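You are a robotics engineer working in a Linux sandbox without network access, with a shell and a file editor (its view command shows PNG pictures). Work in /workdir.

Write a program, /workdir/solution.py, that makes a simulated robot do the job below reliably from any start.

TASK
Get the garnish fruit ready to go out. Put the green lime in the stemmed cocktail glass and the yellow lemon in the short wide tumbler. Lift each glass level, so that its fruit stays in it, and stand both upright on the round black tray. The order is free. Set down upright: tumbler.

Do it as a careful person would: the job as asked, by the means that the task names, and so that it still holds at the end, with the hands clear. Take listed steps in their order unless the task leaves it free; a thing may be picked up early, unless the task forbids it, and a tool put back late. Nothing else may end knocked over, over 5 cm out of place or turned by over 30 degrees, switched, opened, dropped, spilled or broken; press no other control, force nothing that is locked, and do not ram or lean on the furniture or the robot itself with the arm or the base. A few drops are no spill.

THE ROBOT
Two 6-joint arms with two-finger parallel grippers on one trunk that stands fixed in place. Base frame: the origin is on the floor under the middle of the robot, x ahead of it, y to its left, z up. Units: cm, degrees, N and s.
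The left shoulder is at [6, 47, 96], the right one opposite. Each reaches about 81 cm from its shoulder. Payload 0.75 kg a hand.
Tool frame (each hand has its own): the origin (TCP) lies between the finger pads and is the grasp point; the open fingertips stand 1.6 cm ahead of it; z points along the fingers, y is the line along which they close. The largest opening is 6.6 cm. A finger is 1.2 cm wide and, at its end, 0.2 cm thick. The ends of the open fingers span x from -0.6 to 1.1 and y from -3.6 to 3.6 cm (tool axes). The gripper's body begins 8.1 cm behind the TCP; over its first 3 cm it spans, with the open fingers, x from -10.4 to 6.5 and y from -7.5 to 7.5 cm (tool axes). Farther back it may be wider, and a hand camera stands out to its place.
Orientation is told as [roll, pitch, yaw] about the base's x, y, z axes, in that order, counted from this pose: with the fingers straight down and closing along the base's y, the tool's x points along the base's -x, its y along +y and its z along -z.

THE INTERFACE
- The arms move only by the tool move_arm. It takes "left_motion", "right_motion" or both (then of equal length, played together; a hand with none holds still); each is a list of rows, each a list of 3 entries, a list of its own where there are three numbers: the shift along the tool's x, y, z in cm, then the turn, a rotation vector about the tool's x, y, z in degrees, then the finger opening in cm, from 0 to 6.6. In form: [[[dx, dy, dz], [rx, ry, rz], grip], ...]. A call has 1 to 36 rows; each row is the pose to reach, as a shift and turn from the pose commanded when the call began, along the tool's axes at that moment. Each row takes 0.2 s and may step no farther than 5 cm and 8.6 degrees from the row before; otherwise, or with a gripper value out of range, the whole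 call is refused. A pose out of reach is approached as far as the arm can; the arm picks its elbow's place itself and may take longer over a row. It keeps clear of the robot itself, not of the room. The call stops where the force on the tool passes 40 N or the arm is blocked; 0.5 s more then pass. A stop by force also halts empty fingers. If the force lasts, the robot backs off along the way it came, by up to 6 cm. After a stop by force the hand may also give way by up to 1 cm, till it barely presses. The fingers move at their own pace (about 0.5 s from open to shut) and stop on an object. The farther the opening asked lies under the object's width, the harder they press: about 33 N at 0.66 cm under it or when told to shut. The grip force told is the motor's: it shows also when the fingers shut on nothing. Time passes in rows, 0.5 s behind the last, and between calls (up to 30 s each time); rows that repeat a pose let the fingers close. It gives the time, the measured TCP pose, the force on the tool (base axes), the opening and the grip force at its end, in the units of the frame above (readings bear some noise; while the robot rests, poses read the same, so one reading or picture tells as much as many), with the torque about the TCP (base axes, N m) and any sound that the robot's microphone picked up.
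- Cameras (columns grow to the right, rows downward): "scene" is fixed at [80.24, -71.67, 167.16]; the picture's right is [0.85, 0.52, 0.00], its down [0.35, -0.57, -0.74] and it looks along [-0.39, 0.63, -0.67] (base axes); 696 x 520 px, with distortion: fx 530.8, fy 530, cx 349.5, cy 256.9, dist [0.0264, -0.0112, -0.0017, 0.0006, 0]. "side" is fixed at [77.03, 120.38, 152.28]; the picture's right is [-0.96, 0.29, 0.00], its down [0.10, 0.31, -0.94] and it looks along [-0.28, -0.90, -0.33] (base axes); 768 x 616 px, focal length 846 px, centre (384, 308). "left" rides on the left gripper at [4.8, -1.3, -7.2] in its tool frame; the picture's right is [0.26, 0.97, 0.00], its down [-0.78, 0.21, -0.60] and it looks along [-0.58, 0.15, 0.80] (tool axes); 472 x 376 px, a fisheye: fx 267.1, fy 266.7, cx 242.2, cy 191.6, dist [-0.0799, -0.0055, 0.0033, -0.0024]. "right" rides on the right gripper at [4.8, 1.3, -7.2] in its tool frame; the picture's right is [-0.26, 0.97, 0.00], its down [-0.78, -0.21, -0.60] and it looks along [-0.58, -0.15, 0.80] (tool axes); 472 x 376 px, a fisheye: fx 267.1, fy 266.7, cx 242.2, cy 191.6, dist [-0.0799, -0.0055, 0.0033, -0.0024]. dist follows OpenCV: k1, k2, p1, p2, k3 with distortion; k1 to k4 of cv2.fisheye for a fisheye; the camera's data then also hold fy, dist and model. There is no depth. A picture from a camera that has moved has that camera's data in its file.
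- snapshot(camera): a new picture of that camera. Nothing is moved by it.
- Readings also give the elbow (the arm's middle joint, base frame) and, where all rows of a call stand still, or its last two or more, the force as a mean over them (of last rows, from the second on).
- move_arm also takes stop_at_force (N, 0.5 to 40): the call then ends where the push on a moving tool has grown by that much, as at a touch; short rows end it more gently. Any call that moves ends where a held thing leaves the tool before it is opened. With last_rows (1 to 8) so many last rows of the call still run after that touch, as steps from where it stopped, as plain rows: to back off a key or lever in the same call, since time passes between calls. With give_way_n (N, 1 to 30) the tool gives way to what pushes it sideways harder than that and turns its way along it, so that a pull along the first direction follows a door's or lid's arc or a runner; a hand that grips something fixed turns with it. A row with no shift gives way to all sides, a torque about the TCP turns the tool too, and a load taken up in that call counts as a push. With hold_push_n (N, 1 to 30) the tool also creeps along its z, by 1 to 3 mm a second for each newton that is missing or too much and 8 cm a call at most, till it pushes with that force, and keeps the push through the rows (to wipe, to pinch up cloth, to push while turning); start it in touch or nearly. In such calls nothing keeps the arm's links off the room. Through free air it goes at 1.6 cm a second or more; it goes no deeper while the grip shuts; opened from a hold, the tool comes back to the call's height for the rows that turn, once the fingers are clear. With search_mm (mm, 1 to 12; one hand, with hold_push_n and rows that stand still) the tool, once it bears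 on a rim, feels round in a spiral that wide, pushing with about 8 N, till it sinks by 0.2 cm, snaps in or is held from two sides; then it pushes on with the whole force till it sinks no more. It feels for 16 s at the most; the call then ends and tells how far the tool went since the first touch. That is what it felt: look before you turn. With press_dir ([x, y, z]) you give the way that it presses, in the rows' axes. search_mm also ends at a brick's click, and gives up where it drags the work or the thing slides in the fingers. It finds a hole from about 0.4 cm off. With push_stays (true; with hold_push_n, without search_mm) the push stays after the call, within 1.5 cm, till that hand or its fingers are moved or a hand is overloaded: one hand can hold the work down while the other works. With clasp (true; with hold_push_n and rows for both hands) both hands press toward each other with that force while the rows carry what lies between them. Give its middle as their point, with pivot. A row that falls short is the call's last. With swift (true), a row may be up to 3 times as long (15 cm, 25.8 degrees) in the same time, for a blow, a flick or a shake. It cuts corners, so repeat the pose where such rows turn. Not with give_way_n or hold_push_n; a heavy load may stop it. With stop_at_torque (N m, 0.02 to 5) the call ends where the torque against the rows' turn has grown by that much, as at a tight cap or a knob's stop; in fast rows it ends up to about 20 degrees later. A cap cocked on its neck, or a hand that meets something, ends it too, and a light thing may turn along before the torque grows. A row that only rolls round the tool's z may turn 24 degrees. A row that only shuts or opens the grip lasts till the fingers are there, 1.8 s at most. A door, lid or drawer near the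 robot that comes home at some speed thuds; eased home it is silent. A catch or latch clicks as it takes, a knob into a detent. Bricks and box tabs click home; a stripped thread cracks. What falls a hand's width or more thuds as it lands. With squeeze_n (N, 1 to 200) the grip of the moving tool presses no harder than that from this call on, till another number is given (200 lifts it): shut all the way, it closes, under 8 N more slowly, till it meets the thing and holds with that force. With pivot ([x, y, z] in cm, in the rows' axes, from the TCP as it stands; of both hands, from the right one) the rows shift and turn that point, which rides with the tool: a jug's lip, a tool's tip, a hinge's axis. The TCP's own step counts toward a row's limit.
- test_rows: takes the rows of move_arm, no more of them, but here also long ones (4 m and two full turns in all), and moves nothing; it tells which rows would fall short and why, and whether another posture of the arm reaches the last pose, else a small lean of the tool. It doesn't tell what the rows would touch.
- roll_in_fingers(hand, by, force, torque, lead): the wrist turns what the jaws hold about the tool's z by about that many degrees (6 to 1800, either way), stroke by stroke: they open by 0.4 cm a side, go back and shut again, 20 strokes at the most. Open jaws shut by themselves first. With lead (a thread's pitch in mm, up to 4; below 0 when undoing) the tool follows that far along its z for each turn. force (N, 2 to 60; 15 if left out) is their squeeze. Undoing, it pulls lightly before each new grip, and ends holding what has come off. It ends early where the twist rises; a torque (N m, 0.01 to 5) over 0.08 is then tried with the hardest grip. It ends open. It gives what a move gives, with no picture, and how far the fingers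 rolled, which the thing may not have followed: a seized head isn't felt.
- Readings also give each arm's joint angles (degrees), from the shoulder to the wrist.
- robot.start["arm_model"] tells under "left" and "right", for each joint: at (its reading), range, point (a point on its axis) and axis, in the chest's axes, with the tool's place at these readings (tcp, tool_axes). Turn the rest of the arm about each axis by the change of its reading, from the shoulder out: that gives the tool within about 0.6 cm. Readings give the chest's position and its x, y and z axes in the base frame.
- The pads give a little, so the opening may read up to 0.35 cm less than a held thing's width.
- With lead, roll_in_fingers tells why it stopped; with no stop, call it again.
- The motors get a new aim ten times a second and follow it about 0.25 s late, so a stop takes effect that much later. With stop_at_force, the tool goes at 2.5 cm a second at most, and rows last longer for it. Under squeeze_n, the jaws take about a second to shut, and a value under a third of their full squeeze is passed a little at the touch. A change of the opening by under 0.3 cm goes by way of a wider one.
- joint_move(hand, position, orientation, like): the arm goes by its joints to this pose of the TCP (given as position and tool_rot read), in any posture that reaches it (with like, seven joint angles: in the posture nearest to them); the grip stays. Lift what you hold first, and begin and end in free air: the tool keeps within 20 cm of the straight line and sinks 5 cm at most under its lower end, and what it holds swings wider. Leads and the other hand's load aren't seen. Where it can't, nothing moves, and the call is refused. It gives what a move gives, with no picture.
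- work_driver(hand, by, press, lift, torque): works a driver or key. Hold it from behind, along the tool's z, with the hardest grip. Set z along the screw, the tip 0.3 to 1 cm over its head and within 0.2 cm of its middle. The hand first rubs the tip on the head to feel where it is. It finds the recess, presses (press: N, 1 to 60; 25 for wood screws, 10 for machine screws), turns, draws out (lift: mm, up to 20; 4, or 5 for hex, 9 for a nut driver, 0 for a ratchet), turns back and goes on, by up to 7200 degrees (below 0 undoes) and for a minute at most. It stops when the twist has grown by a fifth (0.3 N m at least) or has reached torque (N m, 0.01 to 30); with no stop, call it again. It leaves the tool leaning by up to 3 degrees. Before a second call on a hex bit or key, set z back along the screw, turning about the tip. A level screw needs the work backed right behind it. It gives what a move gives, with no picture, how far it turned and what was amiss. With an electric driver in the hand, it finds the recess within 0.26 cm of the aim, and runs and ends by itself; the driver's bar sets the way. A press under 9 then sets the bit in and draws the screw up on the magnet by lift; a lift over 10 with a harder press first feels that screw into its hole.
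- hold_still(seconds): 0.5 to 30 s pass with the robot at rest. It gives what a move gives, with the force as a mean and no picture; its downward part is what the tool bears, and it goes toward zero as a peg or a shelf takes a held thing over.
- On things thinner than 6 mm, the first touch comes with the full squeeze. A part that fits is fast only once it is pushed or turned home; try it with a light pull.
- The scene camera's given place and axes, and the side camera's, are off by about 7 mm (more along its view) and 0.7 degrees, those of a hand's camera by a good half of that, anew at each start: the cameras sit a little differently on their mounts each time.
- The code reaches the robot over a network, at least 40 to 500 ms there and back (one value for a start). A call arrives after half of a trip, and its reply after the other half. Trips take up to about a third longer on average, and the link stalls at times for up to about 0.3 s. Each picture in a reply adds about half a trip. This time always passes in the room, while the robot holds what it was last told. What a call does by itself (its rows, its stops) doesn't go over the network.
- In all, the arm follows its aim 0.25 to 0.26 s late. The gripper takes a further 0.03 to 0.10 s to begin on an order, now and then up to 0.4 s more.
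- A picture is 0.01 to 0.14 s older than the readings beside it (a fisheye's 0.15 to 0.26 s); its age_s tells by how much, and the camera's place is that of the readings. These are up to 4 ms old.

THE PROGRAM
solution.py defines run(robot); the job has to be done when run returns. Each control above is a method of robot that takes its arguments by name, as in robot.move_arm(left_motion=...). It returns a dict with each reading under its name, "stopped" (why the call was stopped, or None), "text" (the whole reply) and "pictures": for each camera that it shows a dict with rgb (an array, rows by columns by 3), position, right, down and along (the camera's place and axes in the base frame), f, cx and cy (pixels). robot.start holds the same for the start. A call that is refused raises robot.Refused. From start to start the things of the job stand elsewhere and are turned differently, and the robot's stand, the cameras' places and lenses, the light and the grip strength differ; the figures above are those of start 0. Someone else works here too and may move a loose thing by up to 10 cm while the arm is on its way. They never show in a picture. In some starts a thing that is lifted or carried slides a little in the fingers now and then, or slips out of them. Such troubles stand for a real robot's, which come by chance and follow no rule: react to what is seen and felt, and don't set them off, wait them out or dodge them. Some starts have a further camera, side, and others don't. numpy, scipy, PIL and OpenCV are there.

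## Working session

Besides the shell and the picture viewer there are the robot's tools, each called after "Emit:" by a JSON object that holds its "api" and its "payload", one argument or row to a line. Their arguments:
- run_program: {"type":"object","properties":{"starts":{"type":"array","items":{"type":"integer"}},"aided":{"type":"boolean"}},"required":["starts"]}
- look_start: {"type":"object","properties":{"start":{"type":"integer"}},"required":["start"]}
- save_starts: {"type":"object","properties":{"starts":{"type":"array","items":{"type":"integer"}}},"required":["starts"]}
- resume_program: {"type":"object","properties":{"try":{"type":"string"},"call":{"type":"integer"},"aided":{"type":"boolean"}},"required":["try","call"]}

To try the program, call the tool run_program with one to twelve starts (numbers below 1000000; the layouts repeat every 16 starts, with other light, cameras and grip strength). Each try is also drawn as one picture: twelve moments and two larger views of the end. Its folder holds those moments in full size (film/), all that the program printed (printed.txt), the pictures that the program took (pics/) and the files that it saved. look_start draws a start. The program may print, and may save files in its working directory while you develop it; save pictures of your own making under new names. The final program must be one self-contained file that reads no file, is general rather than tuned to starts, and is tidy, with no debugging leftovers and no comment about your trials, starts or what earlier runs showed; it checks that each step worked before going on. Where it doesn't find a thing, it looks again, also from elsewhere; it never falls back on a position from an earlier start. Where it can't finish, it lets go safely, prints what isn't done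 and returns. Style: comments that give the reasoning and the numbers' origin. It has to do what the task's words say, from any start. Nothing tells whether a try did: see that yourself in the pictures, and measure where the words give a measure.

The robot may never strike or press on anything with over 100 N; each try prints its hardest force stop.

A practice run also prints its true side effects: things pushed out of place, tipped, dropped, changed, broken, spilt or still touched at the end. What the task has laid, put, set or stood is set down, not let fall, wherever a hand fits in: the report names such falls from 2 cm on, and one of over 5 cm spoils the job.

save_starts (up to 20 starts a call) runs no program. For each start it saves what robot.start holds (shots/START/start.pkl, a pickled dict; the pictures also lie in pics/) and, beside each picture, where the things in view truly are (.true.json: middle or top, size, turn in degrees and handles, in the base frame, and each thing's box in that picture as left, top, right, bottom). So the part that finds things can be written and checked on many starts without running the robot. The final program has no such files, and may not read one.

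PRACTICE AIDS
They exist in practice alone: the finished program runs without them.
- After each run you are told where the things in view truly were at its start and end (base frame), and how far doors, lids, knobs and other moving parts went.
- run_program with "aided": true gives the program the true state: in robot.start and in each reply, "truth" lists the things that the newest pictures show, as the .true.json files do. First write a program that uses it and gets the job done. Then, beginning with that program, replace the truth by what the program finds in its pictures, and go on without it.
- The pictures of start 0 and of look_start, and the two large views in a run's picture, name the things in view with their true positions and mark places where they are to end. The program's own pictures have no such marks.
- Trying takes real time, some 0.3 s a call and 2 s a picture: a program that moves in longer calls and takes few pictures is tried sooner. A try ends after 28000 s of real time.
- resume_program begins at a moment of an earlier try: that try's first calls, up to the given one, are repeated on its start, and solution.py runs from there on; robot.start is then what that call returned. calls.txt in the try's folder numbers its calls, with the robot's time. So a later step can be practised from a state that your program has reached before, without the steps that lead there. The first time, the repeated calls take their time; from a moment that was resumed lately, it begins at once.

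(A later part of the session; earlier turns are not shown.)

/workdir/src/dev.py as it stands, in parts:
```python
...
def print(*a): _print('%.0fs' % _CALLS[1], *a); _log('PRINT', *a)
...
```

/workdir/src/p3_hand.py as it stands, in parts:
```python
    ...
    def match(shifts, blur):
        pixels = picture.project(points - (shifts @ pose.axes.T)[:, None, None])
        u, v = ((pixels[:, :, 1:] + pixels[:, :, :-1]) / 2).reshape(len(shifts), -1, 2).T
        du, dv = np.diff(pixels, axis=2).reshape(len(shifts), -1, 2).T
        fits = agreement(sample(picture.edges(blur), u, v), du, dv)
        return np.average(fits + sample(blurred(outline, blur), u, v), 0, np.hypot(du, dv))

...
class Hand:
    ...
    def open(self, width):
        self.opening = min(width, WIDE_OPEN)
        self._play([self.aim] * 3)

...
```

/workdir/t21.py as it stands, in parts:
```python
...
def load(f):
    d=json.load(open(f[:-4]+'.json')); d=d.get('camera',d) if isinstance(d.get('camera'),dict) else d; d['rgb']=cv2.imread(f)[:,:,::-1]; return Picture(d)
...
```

Emit:
{"api": "run_program", "payload": {
  "starts": [0,5,2000,2001,2005,6],
  "aided": true
}}

```text
start 0: the program ran to its end; ended at 693 s after 541 calls; force stops 5, the hardest at 40 N; side effects: none; picture: runs/036_start0/film.png
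truly, at the start (base frame, cm): lime middle [48.1, -21.9, 92.3], turned 10.0 degrees; cocktail glass middle [64.2, -32.6, 97.0], turned 32.0 degrees; lemon middle [53.8, 31.3, 92.8], turned -168.0 degrees; tumbler middle [66.7, 25.4, 94.6], turned 123.0 degrees; round tray middle [56.0, 0.0, 91.3], turned -90.0 degrees; plastic cup middle [50.0, 66.0, 94.4], turned -90.0 degrees; sponge middle [47.0, -66.0, 91.6]; plastic cup middle [46.0, 76.0, 94.4], turned 60.0 degrees; plastic cup middle [61.0, 66.0, 94.4], turned 10.0 degrees; plastic cup middle [57.0, 75.0, 94.4], turned -40.0 degrees
truly, at the end (base frame, cm): lime middle [63.1, -32.0, 101.6], turned 3.0 degrees; cocktail glass middle [63.4, -32.1, 97.0], turned 35.0 degrees; lemon middle [77.4, 23.4, 94.2], turned 134.0 degrees; tumbler middle [77.5, 23.5, 94.6], turned 94.0 degrees; round tray middle [56.0, 0.0, 91.3], turned -90.0 degrees; sponge middle [47.0, -66.0, 91.6]; plastic cup middle [50.0, 66.0, 94.4], turned -90.0 degrees; plastic cup middle [46.0, 76.0, 94.4], turned 60.0 degrees; plastic cup middle [61.0, 66.0, 94.4], turned 10.0 degrees; plastic cup middle [57.0, 75.0, 94.4], turned -40.0 degrees
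truly, parts that move: lane two send button slides from 0 (shut) to 2 (open) mm: -0 at the start, -0 to -0 on the way, -0 at the end; lane three send button slides from 0 (shut) to 2 (open) mm: -0 at the start, -0 to -0 on the way, -0 at the end; lane five send button slides from 0 (shut) to 2 (open) mm: -0 at the start, -0 to -0 on the way, -0 at the end; lane four send button slides from 0 (shut) to 2 (open) mm: -0 at the start, -0 to -0 on the way, -0 at the end; lane one send button slides from 0 (shut) to 2 (open) mm: -0 at the start, -0 to -0 on the way, -0 at the end; lane six send button slides from 0 (shut) to 2 (open) mm: -0 at the start, -0 to -0 on the way, -0 at the end
692s T 2.3 w0.5:0.2/5 2.3 w0.8 stopped in row 4 (left han 2.1 w0.7:1.0/5 1.8 w0.8 stopped in row 4 (left han 1.2 w0.6 stopped in row 4 (left han 1.4 w0.7 stopped in row 4 (left han 0.9 w0.5 OUT 0.9 w0.7 stopped in row 3 (left han the left hand finds no way the left hand finds no way
692s C 2.7 w0.7:0.5/5 2.2 w0.6:0.1/4 2.8 w0.6:0.6/7MOVED0.9 2.7 w0.6:0.4/4 2.7 w0.6:0.1/1 2.8 w0.7:0.5/5MOVED0.7 2.7 w0.6:0.2/3 2.8 w0.7:0.6/6MOVED0.8 2.6 w0.5:2.3/14MOVED1.8 2.7 w0.6:0.3/3

start 5: the program ran to its end; ended at 977 s after 660 calls; force stops 0; side effects: none; picture: runs/036_start5/film.png
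truly, at the start (base frame, cm): lime middle [46.5, -37.4, 92.3], turned 6.0 degrees; cocktail glass middle [58.0, -34.9, 97.0], turned -58.0 degrees; lemon middle [52.5, 33.9, 92.8], turned 69.0 degrees; tumbler middle [66.2, 35.1, 94.7], turned 10.0 degrees; round tray middle [51.3, 1.0, 91.2], turned -26.0 degrees; plastic cup middle [50.0, 66.0, 94.4], turned -90.0 degrees; sponge middle [47.0, -66.0, 91.6]; plastic cup middle [46.0, 76.0, 94.4], turned 60.0 degrees; plastic cup middle [61.0, 66.0, 94.4], turned 10.0 degrees; plastic cup middle [57.0, 75.0, 94.4], turned -40.0 degrees
truly, at the end (base frame, cm): lime middle [56.9, -34.2, 101.6], turned 27.0 degrees; cocktail glass middle [57.0, -33.9, 97.0], turned -60.0 degrees; lemon middle [66.6, 34.6, 95.0], turned -123.0 degrees; tumbler middle [66.6, 34.4, 94.7], turned 21.0 degrees; round tray middle [51.3, 1.0, 91.2], turned -26.0 degrees; sponge middle [47.0, -66.0, 91.6]; plastic cup middle [50.0, 66.0, 94.4], turned -90.0 degrees; plastic cup middle [46.0, 76.0, 94.4], turned 60.0 degrees; plastic cup middle [61.0, 66.0, 94.4], turned 10.0 degrees
truly, parts that move: lane two send button slides from 0 (shut) to 2 (open) mm: -0 at the start, -0 to 2 on the way, -0 at the end; lane three send button slides from 0 (shut) to 2 (open) mm: -0 at the start, -0 to -0 on the way, -0 at the end; lane five send button slides from 0 (shut) to 2 (open) mm: -0 at the start, -0 to -0 on the way, -0 at the end; lane four send button slides from 0 (shut) to 2 (open) mm: -0 at the start, -0 to -0 on the way, -0 at the end; lane one send button slides from 0 (shut) to 2 (open) mm: -0 at the start, -0 to -0 on the way, -0 at the end; shaker lid turns from 0 (shut) to 100 (open) degrees: 100 at the start, 100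 to 100 on the way, 100 at the end; lane two cup carrier slides from 0 (shut) to 480 (open) mm: 470.4 at the start, 232 to 478.3 on the way, 232 at the end; lane six send button slides from 0 (shut) to 2 (open) mm: -0 at the start, -0 to -0 on the way, -0 at the end
977s T 2.2 w0.5:0.4/3 3.2 w0.4 OUT 1.7 w0.4:0.4/0 2.7 w0.5:0.2/1 2.5 w0.4:0.1/5 2.9 w0.5:1.9/3MOVED0.7 2.3 w0.5:0.1/1 2.5 w0.5:0.2/1 2.2 w0.5:0.3/3 2.4 w0.4:0.2/4
977s C 2.9 w0.6:0.2/2 2.9 w0.6:0.4/4 3.0 w0.6:1.0/3 3.0 w0.6:0.5/5 2.7 w0.6:0.1/1 3.1 w0.6:0.5/5 2.9 w0.6:0.2/4 2.9 w0.5:0.9/2 3.0 w0.6:0.2/3 3.0 w0.6:0.4/5

start 2000: the program ran to its end; ended at 753 s after 565 calls; force stops 7, the hardest at 40 N; side effects: none; picture: runs/036_start2000/film.png
truly, at the start (base frame, cm): lime middle [48.1, -21.9, 92.3], turned 10.0 degrees; cocktail glass middle [64.2, -32.6, 97.0], turned 32.0 degrees; lemon middle [53.8, 31.3, 92.8], turned -168.0 degrees; tumbler middle [66.7, 25.4, 94.6], turned 123.0 degrees; round tray middle [56.0, 0.0, 91.3], turned -90.0 degrees; plastic cup middle [50.0, 66.0, 94.4], turned -90.0 degrees; sponge middle [47.0, -66.0, 91.6]; plastic cup middle [46.0, 76.0, 94.4], turned 60.0 degrees; plastic cup middle [61.0, 66.0, 94.4], turned 10.0 degrees; plastic cup middle [57.0, 75.0, 94.4], turned -40.0 degrees
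truly, at the end (base frame, cm): lime middle [63.5, -32.0, 101.6], turned 15.0 degrees; cocktail glass middle [63.6, -31.6, 97.0], turned 26.0 degrees; lemon middle [71.7, 24.3, 94.2], turned -176.0 degrees; tumbler middle [71.7, 24.3, 94.6], turned 129.0 degrees; round tray middle [56.0, 0.0, 91.3], turned -90.0 degrees; sponge middle [47.0, -66.0, 91.6]; plastic cup middle [50.0, 66.0, 94.4], turned -90.0 degrees; plastic cup middle [46.0, 76.0, 94.4], turned 60.0 degrees; plastic cup middle [61.0, 66.0, 94.4], turned 10.0 degrees; plastic cup middle [57.0, 75.0, 94.4], turned -40.0 degrees
truly, parts that move: lane two send button slides from 0 (shut) to 2 (open) mm: -0 at the start, -0 to -0 on the way, -0 at the end; lane three send button slides from 0 (shut) to 2 (open) mm: -0 at the start, -0 to -0 on the way, -0 at the end; lane five send button slides from 0 (shut) to 2 (open) mm: -0 at the start, -0 to -0 on the way, -0 at the end; lane four send button slides from 0 (shut) to 2 (open) mm: -0 at the start, -0 to -0 on the way, -0 at the end; lane one send button slides from 0 (shut) to 2 (open) mm: -0 at the start, -0 to -0 on the way, -0 at the end; lane six send button slides from 0 (shut) to 2 (open) mm: -0 at the start, -0 to -0 on the way, -0 at the end
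753s T 1.8 w0.5 stopped in row 4 (left han 2.3 w0.7:0.2/2 2.1 w0.6:0.7/6 1.6 w0.6 stopped in row 4 (left han 1.0 w0.4 stopped in row 4 (left han 1.1 w0.6:0.5/4 1.6 w0.5 stopped in row 4 (left han 1.7 w0.7 stopped in row 3 (left han 1.4 w0.6 stopped in row 4 (left han 1.2 w0.8 stopped in row 4 (left han
753s C 2.8 w0.7:0.7/7 2.8 w0.6:0.3/3 2.2 w0.6:0.1/3 2.9 w0.6:0.6/5 the right hand is held up 2.7 w0.6:0.8/6 2.8 w0.7:0.6/6 2.6 w0.6:1.4/11 2.8 w0.6:1.5/9 2.8 w0.7:0.5/6MOVED0.8

start 2001: the program ran to its end; ended at 728 s after 580 calls; force stops 0; side effects: none; picture: runs/036_start2001/film.png
truly, at the start (base frame, cm): lime middle [46.0, -32.0, 92.3], turned -112.0 degrees; cocktail glass middle [56.9, -26.2, 97.0], turned -164.0 degrees; lemon middle [37.4, 28.9, 92.8], turned -125.0 degrees; tumbler middle [62.1, 28.0, 94.6], turned -86.0 degrees; round tray middle [48.2, 3.6, 91.2], turned -87.0 degrees; sponge middle [42.0, -61.0, 91.6]; plastic cup middle [45.0, 71.0, 94.4], turned -90.0 degrees; plastic cup middle [56.0, 71.0, 94.4], turned 10.0 degrees; plastic cup middle [41.0, 81.0, 94.4], turned 60.0 degrees
truly, at the end (base frame, cm): lime middle [56.2, -26.0, 101.6], turned 24.0 degrees; cocktail glass middle [56.4, -25.9, 97.0], turned -167.0 degrees; lemon middle [62.9, 28.1, 94.9], turned -121.0 degrees; tumbler middle [62.8, 27.9, 94.6], turned -69.0 degrees; round tray middle [48.2, 3.6, 91.2], turned -87.0 degrees; sponge middle [42.0, -61.0, 91.6]; plastic cup middle [45.0, 71.0, 94.4], turned -90.0 degrees; plastic cup middle [56.0, 71.0, 94.4], turned 10.0 degrees; plastic cup middle [41.0, 81.0, 94.4], turned 60.0 degrees
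truly, parts that move: lane two send button slides from 0 (shut) to 2 (open) mm: -0 at the start, -0 to -0 on the way, -0 at the end; lane three send button slides from 0 (shut) to 2 (open) mm: -0 at the start, -0 to -0 on the way, -0 at the end; lane five send button slides from 0 (shut) to 2 (open) mm: -0 at the start, -0 to -0 on the way, -0 at the end; lane four send button slides from 0 (shut) to 2 (open) mm: -0 at the start, -0 to -0 on the way, -0 at the end; lane one send button slides from 0 (shut) to 2 (open) mm: -0 at the start, -0 to -0 on the way, -0 at the end; lane six send button slides from 0 (shut) to 2 (open) mm: -0 at the start, -0 to -0 on the way, -0 at the end
728s T 3.1 w0.6:0.1/1 2.8 w0.4:0.2/4 2.5 w0.6 OUT 3.0 w0.6:0.3/2 2.6 w0.4:0.0/2 2.5 w0.6:0.1/1 2.5 w0.5:0.1/1 2.6 w0.6:3.1/9 2.5 w0.5:0.1/1 2.7 w0.5:0.1/0
728s C 3.3 w0.6:0.2/3 BLOCK 3.5 w0.7:0.6/4 BLOCK 3.4 w0.7:0.2/3 2.7 w0.6:0.1/4 3.4 w0.7:0.4/4 BLOCK BLOCK 3.2 w0.6:0.1/2

start 2005: the program ran to its end; ended at 828 s after 600 calls; force stops 0; side effects: none; picture: runs/036_start2005/film.png
truly, at the start (base frame, cm): lime middle [46.5, -37.4, 92.3], turned 6.0 degrees; cocktail glass middle [58.0, -34.9, 97.0], turned -58.0 degrees; lemon middle [52.5, 33.9, 92.8], turned 69.0 degrees; tumbler middle [66.2, 35.1, 94.7], turned 10.0 degrees; round tray middle [51.3, 1.0, 91.2], turned -26.0 degrees; plastic cup middle [50.0, 66.0, 94.4], turned -90.0 degrees; sponge middle [47.0, -66.0, 91.6]; plastic cup middle [46.0, 76.0, 94.4], turned 60.0 degrees; plastic cup middle [61.0, 66.0, 94.4], turned 10.0 degrees; plastic cup middle [57.0, 75.0, 94.4], turned -40.0 degrees
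truly, at the end (base frame, cm): lime middle [57.9, -36.3, 101.6], turned 5.0 degrees; cocktail glass middle [57.8, -36.0, 97.0], turned -74.0 degrees; lemon middle [67.8, 35.1, 95.0], turned -118.0 degrees; tumbler middle [67.8, 34.7, 94.7], turned -1.0 degrees; round tray middle [51.3, 1.0, 91.2], turned -26.0 degrees; sponge middle [47.0, -66.0, 91.6]; plastic cup middle [50.0, 66.0, 94.4], turned -90.0 degrees; plastic cup middle [46.0, 76.0, 94.4], turned 60.0 degrees; plastic cup middle [61.0, 66.0, 94.4], turned 10.0 degrees; plastic cup middle [57.0, 75.0, 94.4], turned -40.0 degrees
truly, parts that move: lane two send button slides from 0 (shut) to 2 (open) mm: -0 at the start, -0 to 2 on the way, 1.4 at the end; lane three send button slides from 0 (shut) to 2 (open) mm: -0 at the start, -0 to -0 on the way, -0 at the end; lane four send button slides from 0 (shut) to 2 (open) mm: -0 at the start, -0 to -0 on the way, -0 at the end; lane five send button slides from 0 (shut) to 2 (open) mm: -0 at the start, -0 to -0 on the way, -0 at the end; lane one send button slides from 0 (shut) to 2 (open) mm: -0 at the start, -0 to -0 on the way, -0 at the end; shaker lid turns from 0 (shut) to 100 (open) degrees: 100 at the start, 100 to 100 on the way, 100 at the end; lane two cup carrier slides from 0 (shut) to 480 (open) mm: 223.4 at the start, 223.4 to 478.3 on the way, 478.3 at the end; lane six send button slides from 0 (shut) to 2 (open) mm: -0 at the start, -0 to -0 on the way, -0 at the end
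828s T 2.0 w0.5:0.2/1 2.3 w0.5:0.2/3 2.3 w0.5:0.3/1 2.9 w0.6:0.3/3 2.3 w0.4:0.2/3 2.9 w0.6:0.2/3 2.5 w0.5:0.1/2 2.7 w0.5:0.3/4 2.6 w0.5:0.1/3 2.9 w0.5:0.1/4
828s C 3.0 w0.6:0.4/3 3.0 w0.5:0.3/4 3.0 w0.6:0.3/4 BLOCK 2.9 w0.6:0.4/5 BLOCK 3.0 w0.7:0.5/6MOVED0.7 BLOCK 2.9 w0.6:0.5/5 BLOCK

start 6: the program ran to its end; ended at 1008 s after 659 calls; force stops 0; side effects: none; picture: runs/036_start6/film.png
truly, at the start (base frame, cm): lime middle [34.5, -31.6, 92.3], turned 120.0 degrees; cocktail glass middle [46.6, -31.4, 97.0], turned -57.0 degrees; lemon middle [35.7, 33.5, 92.8], turned -144.0 degrees; tumbler middle [41.2, 19.5, 94.6], turned 61.0 degrees; round tray middle [41.0, -5.0, 91.3], turned -90.0 degrees; plastic cup middle [35.0, 61.0, 94.4], turned -90.0 degrees; plastic cup middle [46.0, 61.0, 94.4], turned 10.0 degrees; plastic cup middle [31.0, 71.0, 94.4], turned 60.0 degrees; plastic cup middle [42.0, 70.0, 94.4], turned -40.0 degrees; sponge middle [32.0, -71.0, 91.6]; lane five send button middle [57.9, -39.4, 90.2], slid to -0.0 (shut 0.0, open 0.2); lane one send button middle [60.0, 53.7, 90.2], slid to -0.0 (shut 0.0, open 0.2); lane two send button middle [57.1, 30.2, 90.2], slid to -0.0 (shut 0.0, open 0.2); tall glass middle [35.0, 84.0, 97.5], turned -90.0 degrees; lane six send button middle [61.3, -62.7, 90.2], slid to -0.0 (shut 0.0, open 0.2)
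truly, at the end (base frame, cm): lime middle [46.4, -30.4, 101.5], turned 45.0 degrees; cocktail glass middle [46.2, -30.4, 97.0], turned -48.0 degrees; lemon middle [41.8, 19.1, 94.9], turned 72.0 degrees; tumbler middle [41.8, 19.2, 94.6], turned 67.0 degrees; round tray middle [41.0, -5.0, 91.3], turned -90.0 degrees; plastic cup middle [35.0, 61.0, 94.4], turned -90.0 degrees; plastic cup middle [46.0, 61.0, 94.4], turned 10.0 degrees; plastic cup middle [31.0, 71.0, 94.4], turned 60.0 degrees; sponge middle [32.0, -71.0, 91.6]; plastic cup middle [42.0, 70.0, 94.4], turned -40.0 degrees; lane five send button middle [57.9, -39.4, 90.2], slid to -0.0 (shut 0.0, open 0.2); lane one send button middle [60.0, 53.7, 90.2], slid to -0.0 (shut 0.0, open 0.2); lane two send button middle [57.1, 30.2, 90.2], slid to -0.0 (shut 0.0, open 0.2); tall glass middle [35.0, 84.0, 97.5], turned -90.0 degrees; lane six send button middle [61.3, -62.7, 90.2], slid to -0.0 (shut 0.0, open 0.2)
truly, parts that move: lane five send button slides from 0 (shut) to 2 (open) mm: -0 at the start, -0 to -0 on the way, -0 at the end; lane one send button slides from 0 (shut) to 2 (open) mm: -0 at the start, -0 to -0 on the way, -0 at the end; lane two send button slides from 0 (shut) to 2 (open) mm: -0 at the start, -0 to -0 on the way, -0 at the end; lane six send button slides from 0 (shut) to 2 (open) mm: -0 at the start, -0 to -0 on the way, -0 at the end; lane three send button slides from 0 (shut) to 2 (open) mm: -0 at the start, -0 to -0 on the way, -0 at the end; lane four send button slides from 0 (shut) to 2 (open) mm: -0 at the start, -0 to -0 on the way, -0 at the end
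1008s T 3.0 w0.4:0.1/1 2.8 w0.4:0.1/1 3.0 w0.4:0.4/5 3.0 w0.4:0.1/1 3.2 w0.4:0.1/1 3.2 w0.4:0.0/1 3.2 w0.4:0.3/5 3.1 w0.4:0.3/3 3.0 w0.4:0.1/1 3.2 w0.4:0.1/2
1008s C 3.0 w0.7:0.4/5MOVED0.7 3.6 w0.7:1.1/4 3.1 w0.7:0.4/5 3.6 w0.6:0.3/4 2.8 w0.6:0.5/3 3.4 w0.6:0.2/3 2.9 w0.6:0.4/4 3.2 w0.6:0.9/4 3.1 w0.7:0.8/1 3.5 w0.6:0.2/4
```

```bash
cd /workdir; grep -m1 -B9 "stopped in row" runs/036_start2000/log.txt | cut -c1-215; grep -m2 -B6 "get down" runs/036_start2005/log.txt | cut -c1-175;  grep -E "r serve  [0-9]+ .*e \[[^]]* (1\.[0-9]|2\.)" -m2 -B3 runs/036_start2005/log.txt | cut -c1-175; python - <<'E'
import pickle
for t in ('035_start5','036_start5','036_start2005'):
    for p in pickle.load(open(f'runs/{t}/log.pkl','rb')):
        if any('carrier' in k for k in p['truth']): print(t,p['call'],p['truth']['tumbler']['centre'],p['truth'].get('lane two send button')); break
E
```

```text
 60  89.7 l serve/close_in  5 [ 66.4  29.  102.1] e [-0.2 -0.2 -0.3] F9 w 2.37 q [ 3 48 -7]  
 61  89.7    P25 hand tumbler 0.52(+0.18) err [ 0.27 -0.63  0.03]
 62  91.8 l serve  5 [ 67.9  28.5 100.1] e [-0.1  0.   0.2] F21 w 2.37 q [ 3 46 -7]  
 63  94.0 l serve open 3 [ 68.1  28.4 100.2] e [ 0.1 -0.1  0.3] F8 w 0.94 q [ 4 46 -7]  
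 64  95.4 l serve  4 [68.8 28.  99.1] e [-0.1 -0.1  1. ] F22 w 0.97 q [ 4 44 -7] lemo[66.6, 25.9, 95.3, 93] tumb[67.0, 25.7, 94.6, 1] 
 65  97.1 l serve grip 5 [68.9 28.  99. ] e [-0.  -0.1  1. ] F19 w 0.46 q [ 4 44 -8] lemo[67.7, 25.0, 94.4, 117] tumb[67.8, 25.0, 94.8, 3] 
 66  97.1    P26 hand lemon err [-0.49 -0.35  0.84] yaw 9 rise 54/117 mis 0.020
 68  99.9 l serve/hold_over  8 [ 69.1  28.1 102.3] e [-0.   0.1 -0.7] F25 w 0.46 q [ 3 54 -7] lemo[67.9, 25.2, 97.5, 118] tumb[68.0, 25.1, 97.8, 0] 
 69 100.9 l serve/hold_over  2 [ 69.2  28.  103. ] e [ 0.   0.1 -0.6] F32 w 0.46 q [ 3 55 -6] lemo[68.0, 25.1, 98.2, 118] tumb[68.1, 25.0, 98.6, 0] 
 70 102.2 l serve/hold_over  5 [ 68.2  28.9 100.4] e [ 2.6 -3.4 -3.9] F26 w 0.44 q [ 3 54 -7] lemo[67.0, 26.0, 95.6, 118] tumb[67.1, 25.9, 96.0, 1] stopped in row 4 (left hand): the force on the tool passed its limi
482 651.5    P75 hand cocktail glass 0.89(+0.18) err [-0.25 -0.1   0.03]
483 653.5 r serve  4 [ 53.7 -31.6 104.8] e [-0.2  0.1  0.2] F5 w 2.43 q [ -6  65 -21]  
484 655.0 r serve open 3 [ 53.7 -31.7 104.6] e [-0.2  0.   0. ] F5 w 1.44 q [ -6  65 -21]  
485 656.8 r serve  5 [ 54.7 -31.5 103.2] e [-0.3  0.3  1.2] F13 w 1.41 q [ -6  61 -21] lime[58.0, -35.8, 101.7, 30] 
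--
593 813.5    P90 hand cocktail glass 0.88(+0.18) err [-0.28 -0.07  0.03]
594 815.5 r serve  4 [ 53.8 -31.9 104.7] e [-0.3 -0.1  0.1] F7 w 2.43 q [ -6  65 -22]  
595 817.1 r serve open 3 [ 53.9 -32.  104.6] e [-0.2 -0.2  0. ] F5 w 1.44 q [ -6  65 -22] cock[57.7, -36.0, 97.0, 0] 
596 818.8 r serve  5 [ 54.9 -31.6 103.2] e [-0.2  0.2  1.2] F15 w 1.44 q [ -6  61 -22] lime[58.1, -36.1, 101.7, 30] cock[57.9, -35.9, 97.1, 2] 
035_start5 103 [66.9, 33.9, 94.7] {'name': 'lane two send button', 'centre': [72.1, 35.2, 90.2], 'handles': [[72.1, 35.2, 90.3]], 'moves': 'slides', 'axis': [0.0, 0.0, -1.0], 'now': -0.0, 'shut_open': [0.0, 0.2]}
036_start5 88 [67.5, 34.7, 94.7] {'name': 'lane two send button', 'centre': [72.1, 35.2, 90.1], 'handles': [[72.1, 35.2, 90.2]], 'moves': 'slides', 'axis': [0.0, 0.0, -1.0], 'now': 0.12, 'shut_open': [0.0, 0.2]}
036_start2005 92 [67.8, 34.9, 94.7] {'name': 'lane two send button', 'centre': [72.1, 35.2, 90.0], 'handles': [[72.1, 35.2, 90.2]], 'moves': 'slides', 'axis': [0.0, 0.0, -1.0], 'now': 0.14, 'shut_open': [0.0, 0.2]}
```

```bash
cd /workdir && cat > t30.py <<'E'
import re,glob,sys,numpy as np,pickle
np.set_printoptions(suppress=True,precision=1,linewidth=200)
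for d in sorted(sum([glob.glob('/workdir/runs/'+g) for g in sys.argv[1:]],[])):
    T={};R={'tumb':[],'cock':[]}; P=[p for p in pickle.load(open(d+'/log.pkl','rb')) if 'hand' in p]
    for l in open(d+'/log.txt'):
        m=re.match(r'\s*(\d+)\s+([\d.]+) ([lr]) (\S*) .*?\[([^]]*)\] e \[([^]]*)\].* w ([\d.]+)',l)
        T.update({n:np.array(eval(v)) for n,v in re.findall(r'(tumb|cock)(\[[^]]*\])',l)})
        if not m: continue
        n='tumb' if m[3]=='l' else 'cock'
        if 'serve/close_in' in l: a=T[n].copy()
        if 'serve grip' in l:
            sh=np.array([6,47 if n=='tumb' else -47,96]); f=(a[:3]-sh)[:2]; f/=np.linalg.norm(f); dv=(T[n]-a)[:2]
            p=[p for p in P if p['call']<int(m[1])][-1]; pt,A=p['hand'][:2]
            q=[p for p in P if p['call']>int(m[1])][:2][-1:]; st=np.linalg.norm(q[0]['hand'][0]-20*q[0]['hand'][1][:,2]-sh) if q else 0
            R[n].append((np.degrees(np.arcsin(A[:2,2]@f)),dv@f,abs(f[0]*dv[1]-f[1]*dv[0]),float(m[6].split()[2]),st))
    print(d[14:],*['%s n%d %s'%(n,len(r),np.mean(r,0)) for n,r in R.items() if r])
E
echo "tilt fwd side short stretch"; python t30.py '029*' '035*' '036*'
```

```text
tilt fwd side short stretch
029_start0 tumb n1 [42.3  0.   0.2  0.4 56.1] cock n1 [31.4 -0.2  0.1  0.3 55. ]
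029_start10 tumb n1 [38.8  0.2  0.1  0.3 52.5] cock n1 [34.8  0.   0.   0.1 50.1]
029_start1006 tumb n1 [26.6  0.2  0.1  0.2 51.2] cock n1 [17.9  0.   0.   0.1 48.6]
029_start106 tumb n1 [34.5  0.1  0.1  0.2 53.7] cock n1 [34.5 -0.2  0.1  0.1 50.3]
029_start108 tumb n1 [14.8  0.2  0.2  0.2 50.2] cock n1 [17.7 -0.2  0.   0.  48.4]
029_start3 tumb n1 [18.5  0.2  0.   0.  49.3] cock n1 [18.2 -0.2  0.3  0.2 52.2]
029_start5 tumb n1 [42.7  0.5  0.1  0.3 53.5] cock n1 [31.4  0.   0.   0.1 49.4]
029_start7 tumb n1 [18.6  0.   0.   0.1 53.2] cock n1 [37.9 -0.1  0.2  0.  45.6]
035_start0 tumb n2 [48.2  0.4  0.3  1.1 49.1] cock n7 [32.4 -0.2  0.1  0.3 52.1]
035_start1006 tumb n18 [25.2  0.   0.1  0.3 52.9] cock n8 [22.1 -0.   0.1  0.4 52.5]
035_start106 tumb n18 [35.1  0.   0.1  0.7 52. ] cock n8 [32.2 -0.1  0.2  0.3 49.3]
035_start2001 tumb n18 [34.   0.1  0.1  0.6 54.2] cock n6 [28.9 -0.   0.1  0.4 50.8]
035_start3 tumb n17 [16.  -0.   0.  -0.  53.7] cock n8 [22.2 -0.   0.2  0.3 51.7]
035_start5 tumb n16 [43.   0.1  0.3  0.5 51.6] cock n8 [28.7 -0.1  0.1  0.3 49. ]
036_start0 tumb n8 [43.5  0.8  0.1  1.2 51.8] cock n10 [27.7  0.   0.3  0.5 54.8]
036_start2000 tumb n10 [43.1  1.1  0.1  1.4 57.8] cock n9 [27.3  0.1  0.1  0.1 55.4]
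036_start2001 tumb n10 [29.8  0.4  0.1  0.4 60.6] cock n6 [24.5  0.1  0.1  0.4 53.2]
036_start2005 tumb n10 [37.9  0.8  0.1  0.5 58.8] cock n6 [24.3  0.1  0.2  0.3 52.7]
036_start5 tumb n10 [36.5  0.8  0.3  1.3 57.6] cock n10 [24.2  0.   0.2  0.3 51.9]
036_start6 tumb n10 [18.7  0.4  0.1  0.1 53.4] cock n10 [14.7  0.1  0.1  0.3 50.5]
```

```bash
cd /workdir && ls && cat mk.sh && wc -l src/*.py old/*.py
```

```text
dv.py
ed.py
err.pkl
ev.py
g.sh
mk.sh
mkx.sh
old
pics
runs
shots
solution.py
src
start0
t1.py
t10.py
t11.py
t12.py
t13.py
t14.py
t15.py
t16.py
t17.py
t18.py
t19.py
t2.py
t20.py
t21.py
t22.py
t23.py
t24.py
t25.py
t26.py
t27.py
t28.py
t29.py
t3.py
t30.py
t4.py
t5.py
t6.py
t7.py
t8.py
t9.py
tools.py
v
#!/bin/bash
cd /workdir; cat src/p1_head.py src/p2_vision.py src/p3_hand.py src/p4_job.py > solution.py
[ -n "$1" ] && cat src/dev.py >> solution.py
[ -n "$2" ] && cat src/$2.py >> solution.py
python -c "import ast;ast.parse(open('solution.py').read())"; awk 'length>100{print FILENAME": "FNR}' src/p?_*.py; wc -l solution.py
    49 src/base0.py
    78 src/dev.py
    23 src/e1.py
    72 src/e2.py
    67 src/e3.py
    32 src/e4.py
    31 src/inj.py
    10 src/inj2.py
    30 src/inj3.py
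    34 src/inj4.py
    13 src/kin.py
   103 src/p1_head.py
   446 src/p2_vision.py
   320 src/p3_hand.py
   594 src/p4_job.py
   106 src/vis0.py
    29 src/x0.py
    22 src/x1.py
    12 src/x2.py
    25 src/x3.py
  1433 old/final_v1.py
  1453 old/final_v2.py
    83 old/p1_head.py
   441 old/p2_vision.py
   288 old/p3_hand.py
   564 old/p4_job.py
  6358 total
```

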